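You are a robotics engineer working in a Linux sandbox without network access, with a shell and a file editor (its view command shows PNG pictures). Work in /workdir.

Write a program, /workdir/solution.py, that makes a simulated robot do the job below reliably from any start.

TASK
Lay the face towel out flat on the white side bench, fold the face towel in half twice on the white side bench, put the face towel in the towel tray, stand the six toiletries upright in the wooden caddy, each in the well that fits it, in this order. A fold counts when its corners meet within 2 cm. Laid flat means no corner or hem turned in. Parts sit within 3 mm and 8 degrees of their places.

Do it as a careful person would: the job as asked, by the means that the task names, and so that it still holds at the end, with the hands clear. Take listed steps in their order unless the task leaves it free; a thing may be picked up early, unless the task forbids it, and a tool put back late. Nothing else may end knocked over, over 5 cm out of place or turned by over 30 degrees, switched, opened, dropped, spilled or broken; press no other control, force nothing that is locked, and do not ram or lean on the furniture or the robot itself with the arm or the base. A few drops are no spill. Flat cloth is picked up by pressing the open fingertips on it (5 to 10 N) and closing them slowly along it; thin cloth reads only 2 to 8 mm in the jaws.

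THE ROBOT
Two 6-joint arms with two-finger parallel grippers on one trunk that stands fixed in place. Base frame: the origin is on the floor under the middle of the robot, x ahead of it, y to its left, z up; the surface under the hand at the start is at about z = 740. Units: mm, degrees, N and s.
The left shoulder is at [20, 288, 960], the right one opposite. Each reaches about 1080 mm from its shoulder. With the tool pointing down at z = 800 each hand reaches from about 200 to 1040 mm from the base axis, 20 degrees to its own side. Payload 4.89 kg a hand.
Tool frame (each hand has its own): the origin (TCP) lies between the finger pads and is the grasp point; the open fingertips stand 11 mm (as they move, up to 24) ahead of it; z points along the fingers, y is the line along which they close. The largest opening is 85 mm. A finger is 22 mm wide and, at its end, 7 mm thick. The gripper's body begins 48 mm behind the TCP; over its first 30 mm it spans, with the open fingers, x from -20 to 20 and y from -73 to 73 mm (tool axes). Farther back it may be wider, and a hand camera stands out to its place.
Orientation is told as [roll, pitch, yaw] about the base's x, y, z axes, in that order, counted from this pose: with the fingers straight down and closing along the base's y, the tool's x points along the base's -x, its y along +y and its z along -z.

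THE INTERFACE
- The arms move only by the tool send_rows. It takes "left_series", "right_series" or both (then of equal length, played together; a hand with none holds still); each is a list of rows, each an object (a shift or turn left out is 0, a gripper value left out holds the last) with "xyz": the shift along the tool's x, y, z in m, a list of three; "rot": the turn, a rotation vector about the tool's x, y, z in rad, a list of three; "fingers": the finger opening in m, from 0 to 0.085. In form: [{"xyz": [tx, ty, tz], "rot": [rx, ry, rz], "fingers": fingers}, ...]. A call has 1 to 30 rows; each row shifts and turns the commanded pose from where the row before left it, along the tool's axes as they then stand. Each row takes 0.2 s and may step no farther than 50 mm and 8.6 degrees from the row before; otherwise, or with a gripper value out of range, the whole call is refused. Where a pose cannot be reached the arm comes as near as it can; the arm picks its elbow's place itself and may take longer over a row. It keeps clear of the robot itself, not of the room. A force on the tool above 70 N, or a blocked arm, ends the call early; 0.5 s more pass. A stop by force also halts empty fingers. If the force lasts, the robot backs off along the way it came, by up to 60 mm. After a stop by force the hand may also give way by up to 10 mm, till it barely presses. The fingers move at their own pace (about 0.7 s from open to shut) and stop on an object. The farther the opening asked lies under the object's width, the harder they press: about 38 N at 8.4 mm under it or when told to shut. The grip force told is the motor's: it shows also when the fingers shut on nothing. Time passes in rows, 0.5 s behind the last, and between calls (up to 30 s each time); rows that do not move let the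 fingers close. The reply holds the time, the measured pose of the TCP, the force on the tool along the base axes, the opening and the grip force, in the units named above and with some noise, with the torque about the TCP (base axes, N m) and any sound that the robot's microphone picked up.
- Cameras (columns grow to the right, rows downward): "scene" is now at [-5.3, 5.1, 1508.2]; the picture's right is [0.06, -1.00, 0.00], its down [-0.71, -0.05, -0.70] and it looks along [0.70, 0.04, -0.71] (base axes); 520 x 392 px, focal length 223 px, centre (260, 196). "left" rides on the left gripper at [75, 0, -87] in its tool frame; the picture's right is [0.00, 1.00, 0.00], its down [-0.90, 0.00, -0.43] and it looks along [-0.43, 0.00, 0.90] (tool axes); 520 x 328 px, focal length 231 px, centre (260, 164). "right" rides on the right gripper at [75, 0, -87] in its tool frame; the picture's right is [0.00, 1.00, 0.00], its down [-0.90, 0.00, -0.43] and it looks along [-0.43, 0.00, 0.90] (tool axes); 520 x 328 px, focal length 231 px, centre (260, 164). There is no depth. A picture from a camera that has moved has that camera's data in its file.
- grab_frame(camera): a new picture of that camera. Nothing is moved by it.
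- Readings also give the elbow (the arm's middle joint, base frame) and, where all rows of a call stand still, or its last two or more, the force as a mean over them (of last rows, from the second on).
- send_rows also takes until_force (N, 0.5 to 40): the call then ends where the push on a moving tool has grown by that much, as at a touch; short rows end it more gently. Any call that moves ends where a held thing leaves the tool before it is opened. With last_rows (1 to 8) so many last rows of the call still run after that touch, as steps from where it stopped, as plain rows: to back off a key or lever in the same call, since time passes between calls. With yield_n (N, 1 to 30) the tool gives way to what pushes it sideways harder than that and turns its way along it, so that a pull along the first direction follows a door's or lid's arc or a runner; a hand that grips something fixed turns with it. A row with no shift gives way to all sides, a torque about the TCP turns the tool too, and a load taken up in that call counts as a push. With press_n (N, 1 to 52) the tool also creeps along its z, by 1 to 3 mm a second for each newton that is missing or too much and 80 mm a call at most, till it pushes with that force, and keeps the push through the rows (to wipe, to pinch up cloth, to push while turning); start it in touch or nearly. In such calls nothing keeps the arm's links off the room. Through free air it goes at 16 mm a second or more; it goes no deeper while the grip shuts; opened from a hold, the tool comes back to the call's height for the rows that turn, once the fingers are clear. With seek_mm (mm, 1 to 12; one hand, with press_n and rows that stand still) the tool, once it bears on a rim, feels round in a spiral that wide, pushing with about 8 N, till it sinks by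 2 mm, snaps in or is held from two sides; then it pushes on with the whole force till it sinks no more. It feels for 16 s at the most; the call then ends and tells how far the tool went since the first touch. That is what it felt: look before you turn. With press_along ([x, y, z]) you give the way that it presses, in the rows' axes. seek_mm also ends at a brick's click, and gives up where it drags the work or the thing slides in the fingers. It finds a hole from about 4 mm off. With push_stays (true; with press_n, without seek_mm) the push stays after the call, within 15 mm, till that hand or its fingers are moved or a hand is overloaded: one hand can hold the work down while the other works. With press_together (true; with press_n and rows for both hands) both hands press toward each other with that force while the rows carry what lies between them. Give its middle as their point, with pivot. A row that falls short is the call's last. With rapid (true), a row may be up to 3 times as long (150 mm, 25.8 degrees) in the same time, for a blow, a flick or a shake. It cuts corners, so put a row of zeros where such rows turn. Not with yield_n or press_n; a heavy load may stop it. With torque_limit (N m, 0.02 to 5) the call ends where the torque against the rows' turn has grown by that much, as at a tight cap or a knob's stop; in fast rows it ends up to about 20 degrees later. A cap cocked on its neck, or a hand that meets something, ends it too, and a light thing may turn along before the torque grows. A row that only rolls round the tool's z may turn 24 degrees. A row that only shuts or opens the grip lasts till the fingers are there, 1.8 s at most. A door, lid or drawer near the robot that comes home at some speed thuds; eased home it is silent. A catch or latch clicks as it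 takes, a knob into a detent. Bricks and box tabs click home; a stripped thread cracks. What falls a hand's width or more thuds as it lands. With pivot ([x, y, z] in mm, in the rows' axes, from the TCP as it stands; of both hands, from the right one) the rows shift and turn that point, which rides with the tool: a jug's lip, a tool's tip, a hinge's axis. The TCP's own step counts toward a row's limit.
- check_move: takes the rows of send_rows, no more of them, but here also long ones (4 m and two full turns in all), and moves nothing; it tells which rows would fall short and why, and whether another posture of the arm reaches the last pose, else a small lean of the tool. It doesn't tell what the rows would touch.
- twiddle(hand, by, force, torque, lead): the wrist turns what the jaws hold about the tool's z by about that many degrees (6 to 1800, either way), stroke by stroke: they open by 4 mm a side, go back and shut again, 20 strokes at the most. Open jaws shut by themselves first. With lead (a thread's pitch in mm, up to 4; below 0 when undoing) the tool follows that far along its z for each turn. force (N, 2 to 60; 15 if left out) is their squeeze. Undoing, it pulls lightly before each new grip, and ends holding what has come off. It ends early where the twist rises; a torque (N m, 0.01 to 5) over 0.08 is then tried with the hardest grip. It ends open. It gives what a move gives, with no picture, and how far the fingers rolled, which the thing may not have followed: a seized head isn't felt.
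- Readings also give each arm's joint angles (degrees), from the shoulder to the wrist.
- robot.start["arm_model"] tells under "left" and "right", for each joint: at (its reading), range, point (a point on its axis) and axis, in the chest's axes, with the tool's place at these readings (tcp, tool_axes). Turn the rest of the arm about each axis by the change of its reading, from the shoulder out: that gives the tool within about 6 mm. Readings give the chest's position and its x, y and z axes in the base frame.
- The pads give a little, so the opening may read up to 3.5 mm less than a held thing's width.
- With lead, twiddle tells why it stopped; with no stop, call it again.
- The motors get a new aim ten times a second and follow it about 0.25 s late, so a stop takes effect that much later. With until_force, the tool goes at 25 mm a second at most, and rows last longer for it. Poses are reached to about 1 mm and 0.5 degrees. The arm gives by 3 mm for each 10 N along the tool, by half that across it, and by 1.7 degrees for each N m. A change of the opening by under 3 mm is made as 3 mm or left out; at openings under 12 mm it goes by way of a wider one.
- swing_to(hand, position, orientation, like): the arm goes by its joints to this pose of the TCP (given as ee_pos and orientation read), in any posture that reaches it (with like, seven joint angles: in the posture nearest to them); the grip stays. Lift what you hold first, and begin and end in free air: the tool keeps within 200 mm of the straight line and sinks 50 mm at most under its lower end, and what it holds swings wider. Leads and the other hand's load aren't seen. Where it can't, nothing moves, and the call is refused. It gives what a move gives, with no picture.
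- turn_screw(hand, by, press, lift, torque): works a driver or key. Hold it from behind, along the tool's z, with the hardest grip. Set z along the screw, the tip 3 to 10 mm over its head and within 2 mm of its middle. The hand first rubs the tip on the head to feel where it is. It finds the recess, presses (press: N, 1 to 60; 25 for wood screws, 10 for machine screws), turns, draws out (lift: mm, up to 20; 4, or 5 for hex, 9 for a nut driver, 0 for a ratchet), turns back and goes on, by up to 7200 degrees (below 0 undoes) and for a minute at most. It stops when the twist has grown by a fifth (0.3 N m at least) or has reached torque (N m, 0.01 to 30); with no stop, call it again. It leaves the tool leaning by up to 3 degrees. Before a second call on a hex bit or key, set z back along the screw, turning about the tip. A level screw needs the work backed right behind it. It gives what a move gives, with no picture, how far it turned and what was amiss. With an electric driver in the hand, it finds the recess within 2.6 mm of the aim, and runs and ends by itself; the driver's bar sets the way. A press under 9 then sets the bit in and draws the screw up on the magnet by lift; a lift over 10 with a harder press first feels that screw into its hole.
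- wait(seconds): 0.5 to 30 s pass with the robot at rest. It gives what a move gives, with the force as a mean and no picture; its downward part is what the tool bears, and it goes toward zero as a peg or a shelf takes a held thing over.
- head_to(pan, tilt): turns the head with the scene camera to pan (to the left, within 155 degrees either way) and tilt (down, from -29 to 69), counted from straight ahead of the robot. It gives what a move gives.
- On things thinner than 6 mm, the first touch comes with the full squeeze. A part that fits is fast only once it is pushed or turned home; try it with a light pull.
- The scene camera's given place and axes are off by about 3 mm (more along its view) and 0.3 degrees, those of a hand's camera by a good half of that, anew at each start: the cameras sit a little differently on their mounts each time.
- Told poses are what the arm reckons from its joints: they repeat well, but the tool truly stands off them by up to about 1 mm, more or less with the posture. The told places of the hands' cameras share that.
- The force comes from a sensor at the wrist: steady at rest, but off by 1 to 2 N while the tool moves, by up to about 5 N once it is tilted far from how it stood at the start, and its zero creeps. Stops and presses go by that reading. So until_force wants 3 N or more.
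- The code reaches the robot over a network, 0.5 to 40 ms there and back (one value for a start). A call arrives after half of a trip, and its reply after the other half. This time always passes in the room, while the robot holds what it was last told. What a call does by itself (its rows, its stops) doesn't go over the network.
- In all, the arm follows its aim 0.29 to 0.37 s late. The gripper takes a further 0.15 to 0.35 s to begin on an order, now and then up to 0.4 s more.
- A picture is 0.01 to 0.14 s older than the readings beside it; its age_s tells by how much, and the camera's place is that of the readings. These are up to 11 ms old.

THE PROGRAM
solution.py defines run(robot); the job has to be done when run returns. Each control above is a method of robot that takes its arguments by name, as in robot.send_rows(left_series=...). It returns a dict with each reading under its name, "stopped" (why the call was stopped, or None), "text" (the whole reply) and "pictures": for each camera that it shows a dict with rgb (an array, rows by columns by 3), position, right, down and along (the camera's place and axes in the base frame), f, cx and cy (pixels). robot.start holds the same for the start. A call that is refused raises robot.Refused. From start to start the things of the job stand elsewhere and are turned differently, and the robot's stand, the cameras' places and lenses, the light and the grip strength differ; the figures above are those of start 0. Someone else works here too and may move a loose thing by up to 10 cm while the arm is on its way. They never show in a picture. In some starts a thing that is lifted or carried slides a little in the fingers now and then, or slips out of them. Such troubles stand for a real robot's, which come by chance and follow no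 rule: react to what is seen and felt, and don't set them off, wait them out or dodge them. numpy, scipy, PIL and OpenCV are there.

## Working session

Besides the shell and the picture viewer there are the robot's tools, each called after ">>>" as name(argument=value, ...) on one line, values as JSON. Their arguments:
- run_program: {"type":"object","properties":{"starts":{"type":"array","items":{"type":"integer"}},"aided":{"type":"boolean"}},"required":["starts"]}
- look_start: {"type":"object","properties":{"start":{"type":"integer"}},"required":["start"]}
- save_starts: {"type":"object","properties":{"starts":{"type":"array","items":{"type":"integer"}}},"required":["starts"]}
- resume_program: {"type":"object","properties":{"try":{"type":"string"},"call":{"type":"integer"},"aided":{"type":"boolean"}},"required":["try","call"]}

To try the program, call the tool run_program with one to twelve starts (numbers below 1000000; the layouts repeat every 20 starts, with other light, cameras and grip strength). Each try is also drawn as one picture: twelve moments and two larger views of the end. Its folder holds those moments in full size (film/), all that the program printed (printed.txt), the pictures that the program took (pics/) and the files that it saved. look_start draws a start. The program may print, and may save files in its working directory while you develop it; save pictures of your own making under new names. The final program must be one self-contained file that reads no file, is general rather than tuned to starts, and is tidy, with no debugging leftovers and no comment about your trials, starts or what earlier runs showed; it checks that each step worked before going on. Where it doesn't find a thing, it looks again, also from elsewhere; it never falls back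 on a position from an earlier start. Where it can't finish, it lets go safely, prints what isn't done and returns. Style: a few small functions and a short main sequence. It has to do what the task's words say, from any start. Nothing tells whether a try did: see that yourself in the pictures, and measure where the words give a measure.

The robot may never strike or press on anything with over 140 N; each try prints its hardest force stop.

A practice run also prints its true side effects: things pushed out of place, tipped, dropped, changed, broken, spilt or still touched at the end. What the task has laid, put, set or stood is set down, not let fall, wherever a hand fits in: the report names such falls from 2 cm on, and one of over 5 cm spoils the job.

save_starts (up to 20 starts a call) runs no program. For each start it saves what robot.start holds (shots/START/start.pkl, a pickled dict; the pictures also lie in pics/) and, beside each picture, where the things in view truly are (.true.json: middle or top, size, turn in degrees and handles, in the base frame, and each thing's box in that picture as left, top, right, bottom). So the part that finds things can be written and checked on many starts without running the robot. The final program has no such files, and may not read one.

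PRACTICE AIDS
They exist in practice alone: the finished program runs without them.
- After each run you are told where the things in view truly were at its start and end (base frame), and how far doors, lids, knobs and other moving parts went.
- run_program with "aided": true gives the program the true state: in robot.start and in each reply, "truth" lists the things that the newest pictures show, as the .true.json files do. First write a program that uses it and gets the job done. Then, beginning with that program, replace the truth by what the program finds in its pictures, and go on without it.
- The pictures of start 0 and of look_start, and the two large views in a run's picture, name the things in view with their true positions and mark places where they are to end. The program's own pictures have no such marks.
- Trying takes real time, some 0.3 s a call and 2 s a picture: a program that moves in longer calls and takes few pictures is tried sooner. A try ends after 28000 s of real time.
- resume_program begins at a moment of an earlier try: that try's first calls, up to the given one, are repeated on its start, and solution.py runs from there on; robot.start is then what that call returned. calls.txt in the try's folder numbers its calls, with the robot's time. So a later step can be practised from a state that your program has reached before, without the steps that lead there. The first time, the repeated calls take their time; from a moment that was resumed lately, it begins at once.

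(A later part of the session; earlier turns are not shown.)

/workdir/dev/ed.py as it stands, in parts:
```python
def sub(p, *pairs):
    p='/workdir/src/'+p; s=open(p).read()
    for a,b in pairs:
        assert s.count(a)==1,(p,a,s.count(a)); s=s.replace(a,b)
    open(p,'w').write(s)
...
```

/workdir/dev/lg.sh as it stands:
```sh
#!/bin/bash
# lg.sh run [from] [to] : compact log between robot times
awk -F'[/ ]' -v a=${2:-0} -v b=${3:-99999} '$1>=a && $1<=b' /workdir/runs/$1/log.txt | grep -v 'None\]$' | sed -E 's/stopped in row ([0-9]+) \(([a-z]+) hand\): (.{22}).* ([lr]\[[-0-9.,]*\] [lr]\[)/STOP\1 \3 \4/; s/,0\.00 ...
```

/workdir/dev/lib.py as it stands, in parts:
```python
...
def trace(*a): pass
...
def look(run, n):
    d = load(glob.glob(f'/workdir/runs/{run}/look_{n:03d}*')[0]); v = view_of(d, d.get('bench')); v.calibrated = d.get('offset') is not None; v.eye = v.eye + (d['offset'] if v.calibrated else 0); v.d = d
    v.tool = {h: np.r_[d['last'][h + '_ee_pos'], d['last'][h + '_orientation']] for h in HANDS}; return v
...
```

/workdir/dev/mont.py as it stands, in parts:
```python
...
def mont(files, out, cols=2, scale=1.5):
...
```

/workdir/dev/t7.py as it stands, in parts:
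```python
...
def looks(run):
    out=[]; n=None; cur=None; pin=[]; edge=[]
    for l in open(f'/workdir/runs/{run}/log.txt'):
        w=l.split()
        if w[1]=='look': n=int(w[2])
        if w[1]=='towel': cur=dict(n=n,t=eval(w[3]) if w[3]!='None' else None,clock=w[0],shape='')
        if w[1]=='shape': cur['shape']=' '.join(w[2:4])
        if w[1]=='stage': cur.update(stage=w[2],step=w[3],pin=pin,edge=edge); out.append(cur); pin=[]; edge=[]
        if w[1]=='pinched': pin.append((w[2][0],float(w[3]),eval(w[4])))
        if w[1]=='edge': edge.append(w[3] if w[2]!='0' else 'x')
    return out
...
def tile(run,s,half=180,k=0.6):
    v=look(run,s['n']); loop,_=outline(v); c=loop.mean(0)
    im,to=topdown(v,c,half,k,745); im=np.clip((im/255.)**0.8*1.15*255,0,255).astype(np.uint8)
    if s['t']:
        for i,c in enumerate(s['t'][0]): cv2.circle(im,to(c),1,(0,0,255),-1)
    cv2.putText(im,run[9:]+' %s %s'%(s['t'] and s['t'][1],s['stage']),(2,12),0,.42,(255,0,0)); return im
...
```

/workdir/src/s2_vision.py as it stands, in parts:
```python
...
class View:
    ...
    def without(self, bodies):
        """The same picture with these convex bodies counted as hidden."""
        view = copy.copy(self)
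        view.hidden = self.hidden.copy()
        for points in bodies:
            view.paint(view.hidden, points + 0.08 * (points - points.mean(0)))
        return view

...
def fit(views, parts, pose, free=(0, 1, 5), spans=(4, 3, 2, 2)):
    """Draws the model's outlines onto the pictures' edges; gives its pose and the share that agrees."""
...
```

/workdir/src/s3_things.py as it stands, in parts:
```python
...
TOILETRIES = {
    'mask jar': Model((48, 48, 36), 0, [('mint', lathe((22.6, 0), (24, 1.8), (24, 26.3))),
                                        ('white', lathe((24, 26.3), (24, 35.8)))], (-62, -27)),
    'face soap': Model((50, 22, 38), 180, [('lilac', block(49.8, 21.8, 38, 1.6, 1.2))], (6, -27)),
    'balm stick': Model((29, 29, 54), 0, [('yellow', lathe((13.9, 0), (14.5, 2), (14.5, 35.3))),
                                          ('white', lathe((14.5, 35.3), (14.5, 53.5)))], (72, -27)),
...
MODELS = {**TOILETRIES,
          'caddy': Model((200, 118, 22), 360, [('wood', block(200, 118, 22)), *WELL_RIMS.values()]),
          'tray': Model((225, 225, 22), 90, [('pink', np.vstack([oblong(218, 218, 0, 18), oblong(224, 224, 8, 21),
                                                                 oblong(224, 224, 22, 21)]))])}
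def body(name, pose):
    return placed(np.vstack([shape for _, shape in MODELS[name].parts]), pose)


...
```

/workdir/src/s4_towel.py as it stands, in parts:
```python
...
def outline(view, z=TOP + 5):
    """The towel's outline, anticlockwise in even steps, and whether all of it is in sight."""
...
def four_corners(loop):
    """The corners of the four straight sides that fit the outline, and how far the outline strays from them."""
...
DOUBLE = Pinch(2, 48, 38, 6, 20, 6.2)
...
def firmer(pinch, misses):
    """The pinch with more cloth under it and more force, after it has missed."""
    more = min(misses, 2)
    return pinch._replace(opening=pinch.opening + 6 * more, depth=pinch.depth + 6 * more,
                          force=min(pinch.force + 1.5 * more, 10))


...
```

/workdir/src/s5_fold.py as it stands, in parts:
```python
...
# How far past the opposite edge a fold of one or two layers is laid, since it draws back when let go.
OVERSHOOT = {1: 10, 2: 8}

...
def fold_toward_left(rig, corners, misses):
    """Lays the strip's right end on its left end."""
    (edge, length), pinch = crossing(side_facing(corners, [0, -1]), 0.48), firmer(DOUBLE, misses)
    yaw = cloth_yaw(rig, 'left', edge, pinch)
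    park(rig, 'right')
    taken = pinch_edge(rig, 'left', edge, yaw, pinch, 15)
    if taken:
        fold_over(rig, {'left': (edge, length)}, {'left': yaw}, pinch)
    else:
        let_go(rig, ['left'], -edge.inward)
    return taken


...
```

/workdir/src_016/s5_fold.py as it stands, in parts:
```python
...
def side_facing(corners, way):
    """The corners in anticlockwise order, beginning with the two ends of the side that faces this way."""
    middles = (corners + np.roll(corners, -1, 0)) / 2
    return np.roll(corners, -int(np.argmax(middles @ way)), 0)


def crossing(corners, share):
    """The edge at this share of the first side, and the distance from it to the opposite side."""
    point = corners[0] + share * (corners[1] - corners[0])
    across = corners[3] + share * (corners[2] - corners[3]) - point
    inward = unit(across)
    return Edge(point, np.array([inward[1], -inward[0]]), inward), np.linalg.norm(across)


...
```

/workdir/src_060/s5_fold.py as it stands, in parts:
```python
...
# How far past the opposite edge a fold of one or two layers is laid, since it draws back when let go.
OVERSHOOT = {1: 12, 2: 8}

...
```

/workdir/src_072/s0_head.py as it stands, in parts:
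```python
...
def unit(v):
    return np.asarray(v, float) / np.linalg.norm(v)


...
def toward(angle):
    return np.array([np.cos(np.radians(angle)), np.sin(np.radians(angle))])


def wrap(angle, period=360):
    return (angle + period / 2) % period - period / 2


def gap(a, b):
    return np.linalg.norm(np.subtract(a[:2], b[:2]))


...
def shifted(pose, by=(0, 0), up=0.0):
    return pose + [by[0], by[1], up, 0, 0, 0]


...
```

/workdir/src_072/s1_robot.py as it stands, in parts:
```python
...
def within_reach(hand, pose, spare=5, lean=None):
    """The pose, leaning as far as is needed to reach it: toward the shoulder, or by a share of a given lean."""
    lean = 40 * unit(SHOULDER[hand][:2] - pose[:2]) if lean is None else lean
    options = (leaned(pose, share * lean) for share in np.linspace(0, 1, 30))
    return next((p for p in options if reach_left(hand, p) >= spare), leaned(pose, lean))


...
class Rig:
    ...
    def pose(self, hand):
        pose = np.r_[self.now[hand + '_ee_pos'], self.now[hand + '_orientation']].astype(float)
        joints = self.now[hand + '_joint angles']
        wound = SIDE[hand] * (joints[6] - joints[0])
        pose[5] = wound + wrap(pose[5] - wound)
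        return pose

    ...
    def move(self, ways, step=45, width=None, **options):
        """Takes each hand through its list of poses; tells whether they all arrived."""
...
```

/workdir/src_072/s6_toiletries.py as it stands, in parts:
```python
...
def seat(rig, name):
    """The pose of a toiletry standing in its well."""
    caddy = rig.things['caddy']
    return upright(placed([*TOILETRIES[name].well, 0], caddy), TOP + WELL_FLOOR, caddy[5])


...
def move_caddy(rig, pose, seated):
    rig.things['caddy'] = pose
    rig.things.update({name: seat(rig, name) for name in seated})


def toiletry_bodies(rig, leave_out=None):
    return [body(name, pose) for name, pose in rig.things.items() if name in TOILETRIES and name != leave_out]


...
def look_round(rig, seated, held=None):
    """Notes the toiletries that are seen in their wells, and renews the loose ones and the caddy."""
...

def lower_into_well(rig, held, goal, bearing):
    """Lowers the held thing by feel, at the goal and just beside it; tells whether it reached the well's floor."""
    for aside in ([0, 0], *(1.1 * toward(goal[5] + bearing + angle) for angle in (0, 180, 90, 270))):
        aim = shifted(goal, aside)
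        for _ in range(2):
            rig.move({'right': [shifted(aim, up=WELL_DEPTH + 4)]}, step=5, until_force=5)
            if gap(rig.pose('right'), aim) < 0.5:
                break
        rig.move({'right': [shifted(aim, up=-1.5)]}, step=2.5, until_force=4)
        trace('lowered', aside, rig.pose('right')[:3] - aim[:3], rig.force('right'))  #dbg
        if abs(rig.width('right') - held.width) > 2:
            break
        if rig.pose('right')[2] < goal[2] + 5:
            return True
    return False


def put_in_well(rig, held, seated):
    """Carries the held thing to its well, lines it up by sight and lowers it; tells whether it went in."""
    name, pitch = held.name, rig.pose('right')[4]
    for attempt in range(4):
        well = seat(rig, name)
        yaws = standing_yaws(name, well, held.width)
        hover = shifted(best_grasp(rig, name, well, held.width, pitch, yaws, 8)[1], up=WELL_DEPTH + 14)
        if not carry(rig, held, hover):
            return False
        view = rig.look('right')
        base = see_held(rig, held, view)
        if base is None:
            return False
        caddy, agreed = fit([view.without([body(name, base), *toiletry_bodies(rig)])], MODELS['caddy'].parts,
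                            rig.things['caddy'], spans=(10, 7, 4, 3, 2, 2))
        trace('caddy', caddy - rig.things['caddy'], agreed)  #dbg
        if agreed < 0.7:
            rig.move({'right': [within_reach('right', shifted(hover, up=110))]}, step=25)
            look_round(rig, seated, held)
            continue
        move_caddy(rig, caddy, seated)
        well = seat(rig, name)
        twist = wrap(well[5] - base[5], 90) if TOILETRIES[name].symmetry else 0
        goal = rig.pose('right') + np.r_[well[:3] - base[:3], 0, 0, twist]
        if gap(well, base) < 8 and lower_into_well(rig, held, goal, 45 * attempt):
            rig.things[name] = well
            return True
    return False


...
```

```bash
cd /workdir/dev; cat > e77.py <<'EOF'
from ed import *
sub('s6_toiletries.py', ('''def lower_into_well(rig, held, goal, bearing):''', '''def see_caddy(view, known):
    """The best of several fits of the caddy around its known place, since a shadow beside it can draw a fit off."""
    starts = [known, *(shifted(known, 4 * toward(known[5] + angle)) for angle in (0, 90, 180, 270))]
    return max((fit([view], MODELS['caddy'].parts, start, spans=(3, 2, 2, 2)) for start in starts),
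               key=lambda option: option[1])


def lower_into_well(rig, held, goal, bearing):'''),
('''        caddy, agreed = fit([view.without([body(name, base), *toiletry_bodies(rig)])], MODELS['caddy'].parts,
                            rig.things['caddy'], spans=(10, 7, 4, 3, 2, 2))
        trace('caddy', caddy - rig.things['caddy'], agreed)  #dbg
        if agreed < 0.7:
            rig.move({'right': [within_reach('right', shifted(hover, up=110))]}, step=25)
            look_round(rig, seated, held)
            continue
        move_caddy(rig, caddy, seated)
        well = seat(rig, name)
        twist = wrap(well[5] - base[5], 90) if TOILETRIES[name].symmetry else 0
        goal = rig.pose('right') + np.r_[well[:3] - base[:3], 0, 0, twist]
        if gap(well, base) < 8 and lower_into_well(rig, held, goal, 45 * attempt):
            rig.things[name] = well
            return True
    return False
''','''        caddy, agreed = see_caddy(view.without([body(name, base), *toiletry_bodies(rig)]), rig.things['caddy'])
        trace('caddy', caddy - rig.things['caddy'], agreed)  #dbg
        if agreed > 0.85 - 0.05 * attempt:
            move_caddy(rig, caddy, seated)
            well = seat(rig, name)
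            twist = wrap(well[5] - base[5], 90) if TOILETRIES[name].symmetry else 0
            goal = rig.pose('right') + np.r_[well[:3] - base[:3], 0, 0, twist]
            if gap(well, base) < 8 and lower_into_well(rig, held, goal, 45 * attempt):
                rig.things[name] = well
                return True
        rig.move({'right': [hover, within_reach('right', shifted(hover, up=110))]}, step=25)
        look_round(rig, seated, held)
    return False
'''))
EOF
python3 e77.py; cat > w14.py <<'EOF'
from t7 import *
D=[]
for a in sys.argv[1:]:
  for r in sorted(glob.glob('/workdir/runs/'+a)):
    run=r.split('/')[-1]; S=looks(run)[-4:]
    if [s['stage'] for s in S]!=['stack','stack','stowed','stowed']: continue
    C0=np.array(S[0]['t'][0]); o=np.argsort(C0[:,2]); row=[]
    for k,s in enumerate(S):
        v=look(run,s['n']); cs,_=four_corners(outline(v)[0]); C=np.array(s['t'][0],float)[o][:,:2]
        cs=np.roll(cs,-np.argmin(np.linalg.norm(cs-C.mean(0),axis=1)),0)
        ex=unit(unit(cs[2]-cs[1])+unit(cs[3]-cs[0])); ex=-unit(cs[3]-cs[0]+cs[2]-cs[1]); ey=np.array([-ex[1],ex[0]])
        if k==0 and 0: print(ex,ey)
        row.append((C[1:]-C[0])@np.c_[-ex,-ey].T.T)
    D.append(row); sp=[max(gap(a,b) for a in [*x,(0,0)] for b in [*x,(0,0)]) for x in row]
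    print(run[:3],run[9:],*[str(np.round(x).astype(int).tolist()).replace(' ','')+'%.0f'%q for x,q in zip(row[:3],sp)],'%.0f'%sp[3])
D=np.array(D); D=D[np.abs(D).max((1,2,3))<20]
for k in range(4): print(k,D[:,k].mean(0).ravel(),D[:,k].std(0).ravel())
for k in range(1,4): print('d',k,(D[:,k]-D[:,k-1]).mean(0).ravel(),(D[:,k]-D[:,k-1]).std(0).ravel())
EOF
python3 w14.py '072*' '073*'
```

```text
072 302 [[-9,1],[0,11],[-4,2]]13 [[-9,2],[-3,11],[-9,-2]]14 [[-7,1],[-1,9],[-6,-3]]13 12
072 303 [[-2,2],[0,2],[2,-2]]6 [[-2,3],[-2,0],[-4,-6]]9 [[-1,3],[1,4],[0,-5]]9 9
072 304 [[-10,-3],[-5,3],[3,-5]]13 [[-11,-3],[-7,1],[-2,-9]]11 [[-7,1],[-4,6],[3,-4]]12 13
072 305 [[-7,3],[-5,7],[-1,-3]]11 [[-7,3],[-7,3],[-5,-7]]11 [[-5,3],[-4,8],[-1,-5]]13 12
072 306 [[-2,0],[3,10],[-3,4]]11 [[-3,0],[0,7],[-7,1]]9 [[0,3],[2,11],[-2,1]]11 11
072 307 [[-5,0],[3,7],[-4,-1]]11 [[-5,1],[1,5],[-8,-5]]13 [[-3,1],[3,7],[-3,-2]]11 12
072 308 [[7,3],[4,2],[-3,-4]]13 [[8,3],[2,-2],[-6,-8]]17 [[9,7],[1,-4],[-9,-7]]23 23
072 309 [[-4,-2],[5,10],[-3,-2]]14 [[-4,-1],[3,7],[-7,-4]]15 [[-2,1],[5,14],[-1,2]]14 14
072 310 [[-12,1],[-5,3],[4,-22]]28 [[-13,2],[-8,1],[-4,-25]]28 [[-7,0],[-4,1],[0,-28]]30 30
072 311 [[-7,2],[-2,3],[-8,-6]]11 [[-5,2],[-3,1],[-11,-9]]14 [[-3,4],[0,5],[-6,-5]]11 11
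072 312 [[6,4],[8,9],[0,2]]12 [[6,2],[6,5],[-3,-2]]11 [[6,2],[5,8],[-1,-2]]11 11
072 313 [[-1,-2],[1,0],[1,-5]]5 [[-2,-3],[-3,-3],[-4,-11]]12 [[0,-3],[0,0],[-4,-12]]13 13
073 314 [[-8,4],[-7,5],[-3,0]]9 [[-6,4],[-8,1],[-7,-4]]8 [[-3,5],[-5,7],[-4,-1]]9 8
073 315 [[3,6],[4,4],[-2,0]]8 [[3,6],[2,0],[-5,-4]]13 [[4,1],[3,-2],[-4,-7]]11 11
073 316 [[2,7],[3,8],[1,2]]9 [[2,6],[3,6],[-2,-1]]9 [[4,8],[0,3],[-1,1]]9 9
073 317 [[8,2],[6,0],[-1,-1]]10 [[8,1],[3,-4],[-5,-6]]15 [[11,3],[5,-6],[-6,-8]]20 21
073 318 [[9,1],[8,4],[4,1]]9 [[9,1],[5,2],[-1,-4]]11 [[9,0],[5,2],[-2,-9]]14 14
073 319 [[3,0],[4,8],[2,3]]9 [[2,-2],[2,5],[-3,-2]]9 [[3,-2],[2,4],[-3,-6]]11 12
073 320 [[4,4],[2,6],[0,0]]6 [[5,3],[2,4],[-2,-3]]9 [[6,5],[2,8],[-2,1]]9 10
073 321 [[-8,4],[-1,4],[2,-1]]11 [[-7,4],[-3,1],[-2,-5]]11 [[-4,5],[0,5],[3,-2]]10 10
073 328 [[4,1],[0,3],[2,-1]]4 [[3,-1],[-3,1],[-3,-5]]7 [[4,1],[-3,2],[-3,-4]]9 8
073 330 [[-2,1],[4,-1],[-1,-3]]6 [[-2,1],[1,-4],[-5,-6]]8 [[2,5],[8,6],[4,1]]10 10
073 332 [[3,4],[0,6],[-3,2]]6 [[5,3],[0,4],[-4,-1]]10 [[6,5],[2,8],[-4,-1]]12 12
073 333 [[-3,2],[-1,3],[0,-2]]5 [[-2,3],[-3,0],[-2,-7]]10 [[0,3],[1,4],[0,-6]]10 10
0 [-0.7  2.   1.6  4.8 -0.9 -0.8] [5.7 2.3 3.8 3.3 2.8 2.6]
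1 [-0.7  1.7 -0.6  2.3 -4.5 -5. ] [5.7 2.5 3.7 3.7 2.6 2.9]
2 [ 1.1  2.6  1.2  4.7 -2.2 -3.6] [5.1 2.6 3.2 4.5 3.1 3.5]
3 [ 1.1  2.8  1.2  4.7 -2.5 -3.4] [5.2 2.5 3.3 4.5 2.9 3.6]
d 1 [ 0.  -0.3 -2.2 -2.6 -3.7 -4.2] [0.8 0.8 0.9 0.8 1.1 0.9]
d 2 [1.8 1.  1.8 2.4 2.3 1.4] [1.1 2.  1.9 3.3 2.9 3. ]
d 3 [-0.1  0.1 -0.1  0.  -0.2  0.2] [0.6 0.5 0.5 0.6 0.5 0.5]
```

```bash
cd /workdir/dev; cat >> w14.py <<'EOF'
X=D[:,3].reshape(len(D),-1); n72=11; X[:n72,[1,5]]+=1.9
rng=np.random.default_rng(0); Y=rng.multivariate_normal(X.mean(0),1.3*np.cov(X.T),40000).reshape(-1,3,2); out=[]
for e,s,dx,dy in itertools.product((-3,-1.5,0,1.5),(-2,0,2),(0,1.5,3,4.5),(-1.5,0,1.5,3)):
    Z=np.concatenate([np.zeros((len(Y),1,2)),Y+[[e,s],[e+dx,dy],[dx,dy+s]]],1)
    sp=np.max([np.linalg.norm(Z[:,i]-Z[:,j],axis=1) for i in range(4) for j in range(i)],0); out.append((round(100*(sp>20).mean(),2),e,s,dx,dy))
print(sorted(out)[:12],[o for o in out if o[1:]==(0,0,0,0)])
EOF
python3 w14.py '072*' '073*' | tail -1 | sed 's/np.float64//g'
```

```text
[((2.82), -3, 2, 1.5, 1.5), ((2.88), -3, 2, 1.5, 0), ((2.96), -3, 0, 1.5, 0), ((2.97), -3, 0, 1.5, 1.5), ((2.97), -1.5, 2, 3, 1.5), ((2.98), -1.5, 2, 3, 0), ((3.01), -1.5, 2, 1.5, 1.5), ((3.04), -3, 2, 0, 1.5), ((3.08), -3, 2, 3, 1.5), ((3.1), -3, 2, 3, 0), ((3.12), -3, 0, 0, 1.5), ((3.14), -1.5, 2, 1.5, 0)] [((5.14), 0, 0, 0, 0)]
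```

```bash
cd /workdir/dev; cat > e78.py <<'EOF'
from ed import *
sub('s5_fold.py', ("OVERSHOOT = {1: 10, 2: 8}", "OVERSHOOT = {1: 12, 2: 8}"),
 ('''    """Lays the strip's right end on its left end."""
    (edge, length), pinch = crossing(side_facing(corners, [0, -1]), 0.48), firmer(DOUBLE, misses)''',
  '''    """Lays the strip's right end on its left end, a little to the back, as turning the towel shears it forward."""
    (edge, length), pinch = crossing(side_facing(corners, [0, -1]), 0.48, 0.014), firmer(DOUBLE, misses)'''))
EOF
python3 e78.py; cat > w15.py <<'EOF'
from t7 import *
run=sys.argv[1]; S=looks(run); ims=[]
for s in S[:10]:
    im=tile(run,s,220,0.7); ims.append(im); print(s['t'], [(p[0],p[1],[round(x) for x in p[2][:2]]) for p in s['pin']])
mont(ims,'/workdir/v/m.png',5,1)
EOF
python3 w15.py 073_start318; grep 'stretched\|held thing left' ../runs/073_start318/log.txt | cut -c1-120 | head -12
```

```text
([[545, 121, 745], [692, -35, 765], [745, 82, 743], [771, 322, 743]], 0.71, 772) [('l', 3.3, [650, 218]), ('r', 8.5, [746, 26])]
([[835, 251, 744], [818, 32, 743], [503, 40, 743], [517, 267, 744]], 0.85, 759) [('l', 4.4, [578, 128]), ('r', 5.5, [726, -50])]
([[562, -36, 743], [747, -35, 750], [766, 280, 750], [574, 283, 743]], 0.8, 761) [('l', 11.1, [516, 28]), ('r', 4.8, [801, 15])]
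([[562, -35, 743], [760, -34, 749], [775, 281, 749], [571, 283, 743]], 0.8, 761) [('r', 11.5, [782, -28]), ('l', 6.3, [792, 264])]
([[555, -39, 743], [773, -44, 752], [780, 268, 748], [577, 278, 743]], 0.82, 761) [('r', 5.2, [785, -25]), ('l', 5.9, [798, 270])]
([[573, 105, 751], [700, -6, 743], [591, 156, 743], [566, 294, 743]], 0.34, 792) [('l', 4.4, [624, 256])]
([[702, -9, 748], [673, -114, 747], [548, 177, 745], [779, 279, 757]], 0.72, 764) [('r', 4.1, [556, 2]), ('l', 3.3, [596, 285])]
([[582, 177, 766], [553, 169, 744], [822, 248, 751], [582, 280, 748]], 0.29, 799) [('l', 4.1, [581, 174]), ('r', 1.9, [688, -86])]
([[522, -35, 743], [519, 283, 743], [834, 264, 743], [822, -37, 743]], 0.96, 751) [('r', 4.4, [595, 253]), ('l', 3.0, [791, 236])]
([[828, 274, 753], [515, 268, 744], [521, -48, 743], [835, -41, 752]], 1.0, 753) [('l', 4.4, [534, -3]), ('r', 4.4, [808, -7])]
93/190 stretched 297 [0.30,-2.2,-0.50] [0.10,3.0,0.40] 3.0 5.9
141/311 stretched 253 [0.70,-1.0,0.20] [-0.10,1.1,0.50] 4.4 4.8
190/431 stretched 296 [0.70,-1.9,0.10] [-0.50,2.6,0.30] 4.8 4.4
234/531 stretched 302 [0.90,-1.9,1.0] [0.10,2.8,0.50] 4.4 11.1
278/650 stretched 303 [0.60,-1.2,0.80] [0.00,1.6,0.70] 5.2 4.8
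356/817 stretched 315 [0.50,-0.40,0.30] [-0.10,0.90,0.20] 3.3 3.7
399/928 move stopped in row 10 (right hand): the held thing left the tool; the commanded pose is now the measured one l[
449/1080 stretched 255 [1.0,-1.2,-0.70] [-0.80,1.7,1.0] 3.0 4.1
496/1223 stretched 289 [0.80,-2.8,0.20] [-0.10,2.9,0.50] 4.4 4.1
523/1291 pinched left 11.8 [810,259,768,-3.4,0.00,-89.9] [-0.50,0.10,2.5] stopped in row 14 (left hand): the held thing 
```

View /workdir/v/m.png

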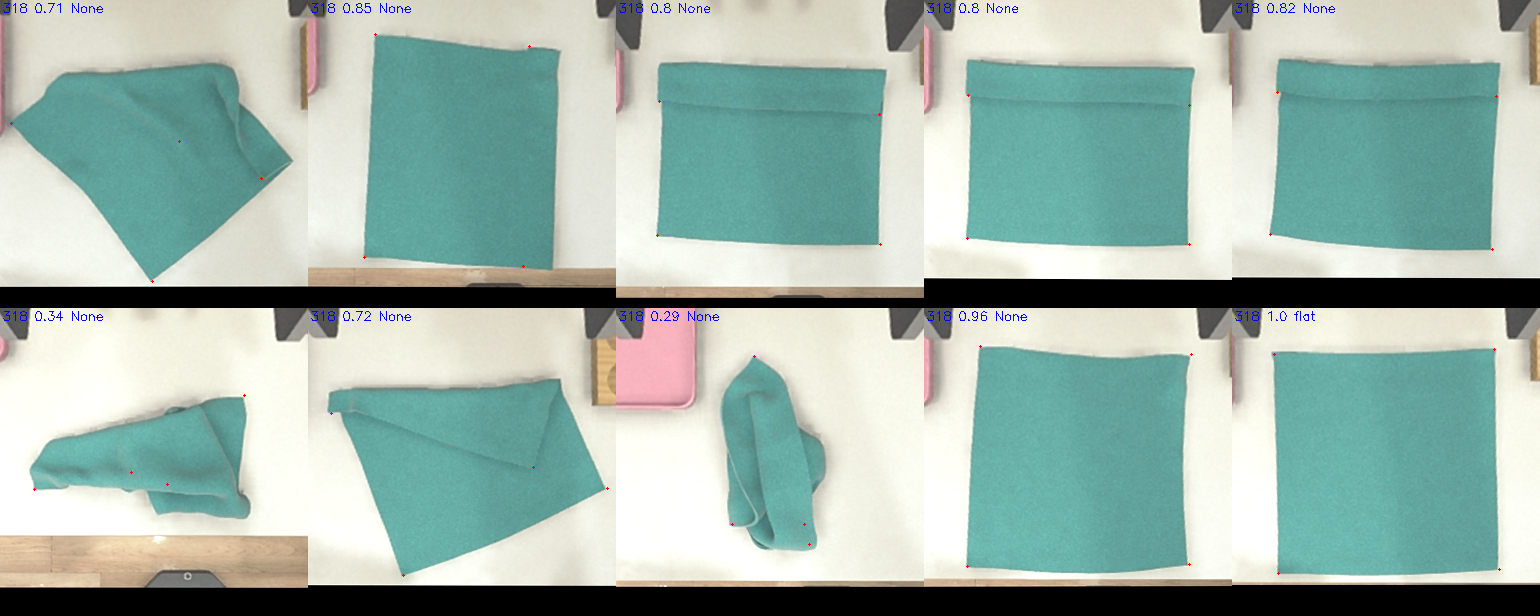

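```bash
cd /workdir; grep -H 'pinched' runs/06[56]*/log.txt runs/07[23]*/log.txt | grep -v 'None$' | cut -c6-150; dev/lg.sh 073_start318 515 548 | cut -c1-130; echo; dev/lg.sh 073_start330 95 200 | grep 'stage\|shape\|place\|stretched\|towel'|cut -c1-130
```

```text
073_start318/log.txt:523/1291 pinched left 11.8 [810,259,768,-3.4,0.00,-89.9] [-0.50,0.10,2.5] stopped in row 14 (left hand): the held thing left
515 move None l[829,489,934,0,0,-90.2] r[832,-255,934,0,0,-90.1] l[0.37,-0.85,-1.2] r[0.35,0.92,-0.03]
515 travel 80.3 2
517 move None l[820,259,831,-2.8,0,-90.2] l[-0.08,-0.49,0.24]
518 look 67 left
518 edge 9 -1.5
520 move None l[822,259,770,-2.8,0,-90.2] l[-0.08,-0.18,0.44]
523 pinched left 11.8 [810,259,768,-3.4,0,-89.9] [-0.50,0.10,2.5] stopped in row 14 (left hand): the held thing left the tool; the
523 travel 41.8 2
525 move None r[823,-25.2,831,-2.8,0,-90.1] r[0.00,-0.01,-0.26]
526 look 68 right
526 edge 9 -3.0
528 move None r[826,-25.2,770,-2.8,0,-90.1] r[-0.10,-0.20,-0.26]
532 pinched right 8.1 [806,-25.2,768,-2.9,0,-90.1] [1.6,-0.20,5.3] None
535 move None l[544,260,802,45.0,0,-90.2] r[550,-24.5,802,45.0,0,-90.1] l[-0.46,0.56,-1.1] r[0.22,0.12,-1.5]
536 look 69 left
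536 edge 9 10.5
536 look 70 right
536 edge 9 5.0
538 move None l[525,260,777,45.0,0,-90.2] r[526,-24.5,777,45.0,0,-90.1] l[-0.33,0.08,0.60] r[-0.08,-0.04,-0.10]
538 look 71 scene
538 before ([[533,271,770],[521,270,745],[526,-48,743],[531,-39,772]],0.52,772) l[542,260,760] r[543,-24.5,760] [6.3,2.2]
543 move None l[489,260,788,44.9,-0.20,-90.3] r[489,-24.2,787,45.0,0.20,-90.4] l[-0.00,0.50,0.30] r[0.70,0.08,0.40]
544 move None l[474,260,898,19.9,-0.21,-90.2] r[475,-24.1,898,20.0,0.07,-90.5] l[-0.40,0.14,-0.10] r[-0.30,-0.34,-0.10]
548 move None l[714,115,1090,0,10.0,0] r[714,-205,1090,0,10.0,0] l[1.3,-0.21,-0.90] r[-0.30,-0.21,-1.3]

106 towel False ([[915,-125,753],[620,-150,745],[606,110,771],[920,123,752]],0.87,771)
108 towel True ([[915,-125,753],[620,-150,745],[606,110,771],[920,123,752]],0.87,771)
108 shape [250,318,294,313] 20.0 0.00 False
108 stage None 0
108 shape [250,318,294,313] 20.0 0.00 False
108 place 26.4 72.0
141 stretched 309 [0.30,-2.6,-0.50] [-0.30,3.3,-0.30] 3.6 2.8
154 towel True ([[641,168,743],[641,-150,743],[955,-145,745],[951,165,745]],1.0,752)
154 shape [315,313,319,309] 7.2 0.00 True
154 stage flat 0
154 shape [315,313,319,309] 7.2 0.00 True
154 place 26.4 72.0
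154 place 26.4 72.0
187 stretched 290 [0.00,-2.5,-0.50] [-0.20,2.1,0.30] 4.0 4.4
```

```bash
cd /workdir; ls; ls src dev; wc -l src/*.py; cat dev/build.sh
```

```text
__pycache__
dev
pics
runs
shots
solution.py
src
src_016
src_019
src_035
src_040
src_041
src_060
src_072
start0
v
dev:
base0.py
build.sh
c1.py
c2.py
c3.py
c4.py
c5.py
c6.py
c7.py
dbg.py
e1.py
e2.py
e3.py
e4.py
e5.py
e6.py
e7.py
e73.py
e74.py
e75.py
e76.py
e77.py
e78.py
e8.py
e9.py
ed.py
geo.py
h.py
layouts.py
lg.sh
lib.py
m_flat.py
m_fold.py
m_toil.py
m_x.py
mont.py
n1.py
p1.py
q1.py
q2.py
q3.py
q4.py
q5.py
q6.py
q7.py
r1.py
r10.py
r11.py
r2.py
r3.py
r4.py
r5.py
r6.py
r7.py
r8.py
r9.py
show.sh
t1.py
t10.py
t11.py
t2.py
t3.py
t4.py
t5.py
t6.py
t7.py
t8.py
t9.py
v1.py
v2.py
v3.py
v4.py
v5.py
w1.py
w10.py
w11.py
w12.py
w13.py
w14.py
w15.py
w2.py
w3.py
w4.py
w5.py
w6.py
w7.py
w8.py
w9.py
z1.py
z2.py
z3.py
z4.py

src:
s0_head.py
s1_robot.py
s2_vision.py
s3_things.py
s4_towel.py
s5_fold.py
s6_toiletries.py
s9_main.py
   86 src/s0_head.py
  149 src/s1_robot.py
  190 src/s2_vision.py
  274 src/s3_things.py
  425 src/s4_towel.py
  126 src/s5_fold.py
  295 src/s6_toiletries.py
   35 src/s9_main.py
 1580 total
#!/bin/bash
# build.sh [main.py]   : development build with tracing;  build.sh final : stripped build
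cd /workdir
if [ "$1" = final ]; then cat src/s[0-9]*.py | grep -v '#dbg$' > solution.py
else cat src/s[0-9]*.py dev/dbg.py ${1:+dev/$1} > solution.py; fi
python3 -m py_compile solution.py && wc -l solution.py
```

```bash
cd /workdir; cat src/s0_head.py src/s1_robot.py src/s2_vision.py
```

```text
"""Lays the face towel flat, folds it twice, puts it in the tray, then fills the caddy.

Lengths are in mm, angles in degrees, places in the robot's base frame.
A pose is [x, y, z, roll, pitch, yaw].
"""
import copy
import functools
import itertools
from collections import namedtuple

import cv2
import numpy as np
from scipy.ndimage import gaussian_filter1d, maximum_filter1d
from scipy.spatial.transform import Rotation

TOP = 740.0
HANDS = ('left', 'right')
SIDE = {'left': 1, 'right': -1}
SHOULDER = {hand: np.array([60.0, 420 * SIDE[hand], 960]) for hand in HANDS}


class Stuck(Exception):
    """A step cannot be finished."""


# ---------------------------------------------------------------- geometry

def unit(v):
    return np.asarray(v, float) / np.linalg.norm(v)


def heading(v):
    return np.degrees(np.arctan2(v[1], v[0]))


def toward(angle):
    return np.array([np.cos(np.radians(angle)), np.sin(np.radians(angle))])


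def wrap(angle, period=360):
    return (angle + period / 2) % period - period / 2


def gap(a, b):
    return np.linalg.norm(np.subtract(a[:2], b[:2]))


def turn(pose):
    return Rotation.from_euler('xyz', pose[3:], degrees=True).as_matrix()


def tool_axes(pose):
    return turn(pose) * [-1, 1, -1]


def placed(points, pose):
    return np.asarray(points) @ turn(pose).T + pose[:3]


def upright(xy, z=TOP, yaw=0.0, pitch=0.0):
    return np.array([xy[0], xy[1], z, 0.0, pitch, yaw])


def shifted(pose, by=(0, 0), up=0.0):
    return pose + [by[0], by[1], up, 0, 0, 0]


def ring(radius, z, n=32):
    a = np.linspace(0, 2 * np.pi, n, endpoint=False)
    return np.c_[radius * np.cos(a), radius * np.sin(a), np.full(n, float(z))]


def oblong(length, width, z, corner=0.2):
    points = ring(corner, z, 16) @ turn(upright((0, 0), yaw=11.25)).T
    return points + np.sign(points) * [length / 2 - corner, width / 2 - corner, 0]


def lathe(*profile):
    return np.vstack([ring(radius, z) for radius, z in profile])


def block(length, width, height, corner=0.2, bevel=0.0):
    return np.vstack([oblong(length - 2 * inset, width - 2 * inset, z, corner - inset)
                      for inset, z in ((bevel, 0), (0, bevel), (0, height - bevel), (bevel, height))])


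# ---------------------------------------------------------------- the robot

def tip_lead(width):
    """How far the fingertips stand ahead of the TCP at this opening."""
    return np.sqrt(57.15 ** 2 - (width / 2 - 5) ** 2) - 32.6


def finger_sections(width):
    """A finger and its links in tool axes, as rows of (z, half width in x, inner y, outer y)."""
    tip, pad = tip_lead(width), width / 2
    return np.array([(tip, 11, pad, pad + 7), (tip - 20, 11, pad, pad + 11),
                     (tip - 38, 14, pad, pad + 20), (tip - 52, 20, pad - 6, pad + 31),
                     (-48, 20, 0, max(60, pad + 31)), (-90, 30, 0, max(64, pad + 28))])


def section_points(sections, side):
    return np.array([(x, side * y, z) for z, half, inner, outer in sections
                     for x in (-half, 0, half) for y in (inner, (inner + outer) / 2, outer)])


def hand_points(width):
    """Points all over the gripper, its camera and the wrist, in tool axes."""
    sections = finger_sections(width)
    steps = np.linspace(0, len(sections) - 1, 16)
    fine = np.stack([np.interp(steps, range(len(sections)), c) for c in sections.T], 1)
    wrist = [ring(r, z, 12) for r, z in ((40, -80), (42, -130), (50, -200), (60, -290))]
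    camera = [ring(r, z, 10) + [75, 0, 0] for r, z in ((15, -62), (28, -78), (28, -110))]
    return np.vstack([section_points(fine, 1), section_points(fine, -1), *wrist, *camera])


def wrist_joint(hand, pose):
    """The heading of the arm's plane, and the place of the joint behind the wrist as seen from the shoulder."""
    along = tool_axes(pose)[:, 2]
    wrist = pose[:3] - 241.8 * along - SHOULDER[hand]
    swing = heading(wrist) + SIDE[hand] * np.degrees(np.arcsin(134 / max(gap(wrist, (0, 0)), 135)))
    return swing, wrist + 100 * unit(np.cross([*toward(swing + 90), 0], along))


def wrist_points(hand, pose):
    """Points on the underside of that joint's housing, in the base frame."""
    swing, joint = wrist_joint(hand, pose)
    points = [(x, y * SIDE[hand], -np.sqrt(60 ** 2 - x ** 2)) for x in range(-60, 61, 24) for y in range(-40, 191, 23)]
    return placed(points, np.r_[SHOULDER[hand] + joint, 0, 0, swing])


def reach_left(hand, pose):
    """How much farther the arm could stretch at this pose; below 0 it is out of reach."""
    swing, joint = wrist_joint(hand, pose)
    return -100.0 if abs(swing - pose[5]) > 165 else 810 - np.hypot(joint[:2] @ toward(swing), joint[2])


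def leaned(pose, lean):
    """The pose with the tool's body leaning along a level vector, by its length in degrees."""
    tilt = Rotation.from_rotvec(np.radians([-lean[1], lean[0], 0]))
    angles = (tilt * Rotation.from_matrix(turn(pose))).as_euler('xyz', degrees=True)
    return np.r_[pose[:3], angles[:2], pose[5] + wrap(angles[2] - pose[5])]


def within_reach(hand, pose, spare=5, lean=None):
    """The pose, leaning as far as is needed to reach it: toward the shoulder, or by a share of a given lean."""
    lean = 40 * unit(SHOULDER[hand][:2] - pose[:2]) if lean is None else lean
    options = (leaned(pose, share * lean) for share in np.linspace(0, 1, 30))
    return next((p for p in options if reach_left(hand, p) >= spare), leaned(pose, lean))


def tips_at(hand, xy, z, yaw, lean=(0, 0), width=0, extra=None):
    """The pose that has the middle between the fingertips at this place."""
    pose = within_reach(hand, leaned(upright(xy, z, yaw), lean), lean=extra)
    pose[:3] -= tool_axes(pose)[:, 2] * tip_lead(width)
    return pose


def rows_between(a, b, count):
    poses = np.linspace(a, b, count + 1)
    rows = []
    for p, q in zip(poses, poses[1:]):
        back = tool_axes(p).T
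        rows.append({'xyz': (back @ (q[:3] - p[:3]) / 1000).tolist(),
                     'rot': Rotation.from_matrix(back @ tool_axes(q)).as_rotvec().tolist()})
    return rows


class Rig:
    """The robot with its newest readings and what is known of the bench."""

    def __init__(self, robot):
        self.robot = robot
        self.now = robot.start
        self.bench = None
        self.things = {}
        self.lens_offset = {}

    def pose(self, hand):
        pose = np.r_[self.now[hand + '_ee_pos'], self.now[hand + '_orientation']].astype(float)
        joints = self.now[hand + '_joint angles']
        wound = SIDE[hand] * (joints[6] - joints[0])
        pose[5] = wound + wrap(pose[5] - wound)
        return pose

    def width(self, hand):
        return self.now[hand + '_gripper_width']

    def force(self, hand):
        return np.array(self.now[hand + '_force'], float)

    def send(self, series, **options):
        """Plays rows for one or both hands; tells why the robot stopped, if it did."""
        for first in range(0, len(next(iter(series.values()))), 30):
            self.now = self.robot.send_rows(
                **{hand + '_series': rows[first:first + 30] for hand, rows in series.items()}, **options)
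            if self.now['stopped']:
                break
        return self.now['stopped']

    def move(self, ways, step=45, width=None, **options):
        """Takes each hand through its list of poses; tells whether they all arrived."""
        paths = {hand: [self.pose(hand), *way] for hand, way in ways.items()}
        legs = np.array([np.diff(path, axis=0) for path in paths.values()])
        need = np.maximum(np.linalg.norm(legs[..., :3], axis=2) / step,
                          (np.linalg.norm(legs[..., 3:5], axis=2) + abs(legs[..., 5])) / 8.4)
        counts = np.maximum(np.ceil(need.max(0)), 1).astype(int)
        series = {hand: [row for a, b, n in zip(path, path[1:], counts) for row in rows_between(a, b, n)]
                  for hand, path in paths.items()}
        if width is not None:
            for rows in series.values():
                rows[0]['fingers'] = min(width, 85) / 1000
        stopped = self.send(series, **options)
        trace('move', stopped, {h: p[-1] for h, p in paths.items()}, {h: self.pose(h)[:3] - p[-1][:3] for h, p in paths.items()})  #dbg
        return not stopped and all(np.linalg.norm(self.pose(hand)[:3] - path[-1][:3]) < 8
                                   for hand, path in paths.items())

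    def grip(self, hands, width):
        self.send({hand: [{'fingers': min(width, 85) / 1000}] for hand in hands})

    def rest(self):
        self.now = self.robot.wait(seconds=0.5)

    def look(self, camera):
        reply = self.robot.grab_frame(camera=camera)
        self.truth = reply.get('truth')  #dbg
        picture = reply['pictures'][camera]
        offset = tool_axes(self.pose(camera)) @ self.lens_offset[camera] if camera in self.lens_offset else None
        view = View(picture, self.bench, offset)
        for hand in HANDS:
            view.hide_hand(self.pose(hand), self.width(hand))
        keep(self, camera, picture, offset)  #dbg
        return view


# ---------------------------------------------------------------- seeing

# Hue, its tolerance and least saturation, measured against the white of the bench.
COLOURS = {'teal': (178, 15, .2), 'pink': (20, 13, .2), 'lilac': (66, 20, .1), 'blue': (140, 18, .07),
           'mint': (214, 19, .07), 'yellow': (-74, 9, .12), 'wood': (-55, 10, .16),
           'tan': (-42, 12, .1), 'amber': (-21, 18, .07), 'gold': (-62, 20, .12)}
BENCH = (485, 990)
GAMMA = 2.2


class View:
    """One picture, balanced on the bench's white, with its camera."""

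    def __init__(self, picture, bench, offset=None):
        self.calibrated = offset is not None
        self.eye = np.asarray(picture['position'], float) + (offset if self.calibrated else 0)
        self.axes = np.array([picture['right'], picture['down'], picture['along']], float)
        self.focal = picture['f']
        self.middle = np.array([picture['cx'], picture['cy']]) - 0.5
        self.light = cv2.GaussianBlur((np.asarray(picture['rgb'], np.float32) + 4) ** GAMMA, (0, 0), 0.7)
        light = np.log(self.light) / GAMMA
        red, green, blue = light.transpose(2, 0, 1)
        self.tone = np.dstack([red - green, blue - green, light.mean(2)])
        self.hidden = np.zeros(red.shape, np.uint8)
        self.on_bench = self.bench_mask(bench)
        pale = (np.hypot(red - green, blue - green) < 0.25) & (self.tone[..., 2] > 4.4)
        sample = self.tone[pale & self.on_bench] if (pale & self.on_bench).sum() > 500 else self.tone[pale]
        self.tone -= np.median(sample, 0)
        self.hue = np.degrees(np.arctan2(self.tone[..., 1], self.tone[..., 0]))
        self.saturation = np.hypot(self.tone[..., 0], self.tone[..., 1])

    def pixels(self, points):
        seen = (np.asarray(points, float) - self.eye) @ self.axes.T
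        return self.focal * seen[..., :2] / np.maximum(seen[..., 2:], 5) + self.middle

    def ground(self, pixels, z=TOP):
        """Where the rays through these pixels meet the level plane at z."""
        rays = (np.asarray(pixels) - self.middle) / self.focal @ self.axes[:2] + self.axes[2]
        return self.eye[:2] + rays[..., :2] * (z - self.eye[2]) / np.minimum(rays[..., 2:], -1e-3)

    def bench_mask(self, bench, z=TOP):
        if bench is None:
            return np.ones(self.hidden.shape, bool)
        grid = np.moveaxis(np.indices(self.hidden.shape)[::-1], 0, 2)
        local = (self.ground(grid, z) - bench[:2]) @ turn(bench)[:2, :2]
        return (abs(local) < np.divide(BENCH, 2)).all(2)

    def paint(self, image, points, value=1, margin=0):
        """Fills the outline of a convex body in an image."""
        hull = cv2.convexHull(np.clip(self.pixels(points) + margin, -3000, 3000).astype(np.float32))
        return cv2.fillConvexPoly(image, np.round(hull * 16).astype(np.int32), value, shift=4)

    def hide_hand(self, pose, width):
        sections = finger_sections(width) + [1.5, 1.5, -1.5, 1.5]
        for side, k in itertools.product((1, -1), range(len(sections) - 1)):
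            points = section_points(sections[k:k + 2], side) @ tool_axes(pose).T + pose[:3]
            if ((points - self.eye) @ self.axes[2]).min() > 5:
                self.paint(self.hidden, points)

    def without(self, bodies):
        """The same picture with these convex bodies counted as hidden."""
        view = copy.copy(self)
        view.hidden = self.hidden.copy()
        for points in bodies:
            view.paint(view.hidden, points + 0.08 * (points - points.mean(0)))
        return view

    @functools.lru_cache(40)
    def mask(self, colour):
        level = self.tone[..., 2]
        if colour == 'black':
            found = (level < -0.7) & (self.saturation < 0.2)
        elif colour == 'white':
            found = (level > -0.7) & (self.saturation < 0.08)
        else:
            hue, tolerance, least = COLOURS[colour]
            found = (abs(wrap(self.hue - hue)) < tolerance) & (self.saturation > least)
        return found & (self.hidden == 0)

    def towel(self):
        """For each pixel, about the share of it that the towel fills."""
        inside = self.mask('teal')
        if not inside.any():
            return np.zeros(inside.shape, np.float32)
        tint = -self.tone[..., 0]
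        excess = self.light[..., 1] * (1 - np.exp(-GAMMA * tint))
        share = np.maximum(excess / np.median(excess[inside]), tint / (0.6 * np.median(tint[inside])))
        return share * cv2.dilate(inside.astype(np.uint8), np.ones((5, 5)))


def sample(image, pixels, outside=0):
    pixels = np.asarray(pixels, np.float32)
    return cv2.remap(np.asarray(image, np.float32), pixels[..., 0], pixels[..., 1], cv2.INTER_LINEAR,
                     borderMode=cv2.BORDER_CONSTANT, borderValue=(outside,) * 4)


def near_first(view, parts, pose):
    return sorted(parts, key=lambda part: (part[0] is not None,
                                           np.linalg.norm(placed(part[1].mean(0), pose) - view.eye)))


def edges(view, parts, pose):
    """Model points on the visible outlines of convex parts, and the outlines' normals in the picture."""
    covered = np.pad(view.hidden[4:-4, 4:-4], 4, constant_values=1)
    points, normals = [], []
    for colour, shape in near_first(view, parts, pose):
        pixels = view.pixels(placed(shape, pose))
        loop = cv2.convexHull(pixels.astype(np.float32), returnPoints=False)[:, 0]
        loop = np.r_[loop, loop[0]]
        sides = np.diff(pixels[loop], axis=0)
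        run = np.r_[0, np.cumsum(np.linalg.norm(sides, axis=1))]
        at = np.arange(1, run[-1], max(2, run[-1] / 300))
        spots = np.stack([np.interp(at, run, c) for c in shape[loop].T], 1)
        sides = sides[np.searchsorted(run, at) - 1]
        seen = sample(covered, view.pixels(placed(spots, pose))[None], 1)[0] == 0
        points.append(spots[seen])
        normals.append((sides[:, ::-1] * [1, -1] / np.linalg.norm(sides, axis=1, keepdims=True))[seen])
        if colour:
            view.paint(covered, placed(shape, pose))
    return np.vstack(points), np.vstack(normals)


def edge_offsets(view, pixels, normals, span):
    """How far along each normal the picture's edge lies, in pixels, and how clear it is (0 to 1)."""
    steps = np.arange(-span - 1.5, span + 1.6, 0.5)
    line = sample(view.light, pixels[:, None] + normals[:, None] * steps[:, None], np.nan)
    line = line / (GAMMA * line.mean(1, keepdims=True)) @ [[2.5, 0, 1 / 3], [-2.5, -2.5, 1 / 3], [0, 2.5, 1 / 3]]
    slope = np.nan_to_num(np.linalg.norm(line[:, 2:] - line[:, :-2], axis=2))
    before, here, after = slope[:, :-2], slope[:, 1:-1], slope[:, 2:]
    peaks = (here >= before) & (here > after)
    best = np.argmax(peaks * here * np.exp(-0.5 * (steps[2:-2] / span) ** 2), 1)
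    before, here, after, found = (a[np.arange(len(best)), best] for a in (before, here, after, peaks))
    fine = 0.25 * (after - before) / np.maximum(2 * here - before - after, 1e-6)
    return (steps[2:-2][best] + fine) * found, np.clip(here / 0.1 - 0.2, 0, 1) * found


def fit(views, parts, pose, free=(0, 1, 5), spans=(4, 3, 2, 2)):
    """Draws the model's outlines onto the pictures' edges; gives its pose and the share that agrees."""
    pose, free, agreed = np.array(pose, float), list(free), 0.0
    for span in spans:
        slopes, misses, weights = [], [], []
        for view in views:
            points, normals = edges(view, parts, pose)
            if len(points) < 10:
                continue
            pixels = view.pixels(placed(points, pose))
            miss, weight = edge_offsets(view, pixels, normals, span)
            slopes.append(np.stack([((view.pixels(placed(points, pose + 0.1 * np.eye(6)[k])) - pixels)
                                     * normals).sum(1) / 0.1 for k in free], 1))
            misses.append(miss)
            weights.append(weight)
        if not slopes:
            return pose, 0.0
        slope, miss, clear = np.vstack(slopes), np.concatenate(misses), np.concatenate(weights)
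        change = np.zeros(len(free))
        for scale in (span, span / 2, span / 4, span / 4):
            weight = clear / (1 + ((miss - slope @ change) / scale) ** 2)
            change = np.linalg.solve(slope.T * weight @ slope + 0.05 * np.eye(len(free)), slope.T @ (weight * miss))
        pose[free] += change
        agreed = np.mean((abs(miss - slope @ change) < 0.7) & (clear > 0.1))
    return pose, agreed


def match(view, parts, pose, span):
    """Slides the model's colours over the picture; gives the best place and its score (1 at best)."""
    margin = 150
    canvas = np.pad(np.zeros_like(view.hidden), margin)
    parts = [part for part in near_first(view, parts, pose)[::-1] if part[0]]
    for k, (_, shape) in enumerate(parts):
        view.paint(canvas, placed(shape, pose), k + 1, margin)
    rim = (cv2.dilate(canvas, np.ones((7, 7))) > 0) & (canvas == 0)
    x, y, w, h = cv2.boundingRect(rim.astype(np.uint8))
    if min(w, h) < 8:
        return pose, 0.0
    drawn, rim = canvas[y:y + h, x:x + w], rim[y:y + h, x:x + w]

    def slide(mask, stencil):
        field = np.pad(mask, span + margin)[y:y + h + 2 * span, x:x + w + 2 * span]
        return cv2.matchTemplate(field.astype(np.float32), stencil.astype(np.float32), cv2.TM_CCORR)

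    weights = [(0.3 if colour == 'white' else 1) * (drawn == k + 1) for k, (colour, _) in enumerate(parts)]
    score = sum(slide(view.mask(colour), weight - 0.7 * rim * (colour != 'white'))
                for (colour, _), weight in zip(parts, weights))
    score /= np.maximum(slide(view.hidden == 0, sum(weights)), max(0.6 * sum(weights).sum(), 20))
    _, best, _, where = cv2.minMaxLoc(score)
    middle = placed(parts[0][1].mean(0), pose)
    moved = view.ground(view.pixels(middle) + where - span, middle[2])
    return shifted(pose, moved - middle[:2]), best
```

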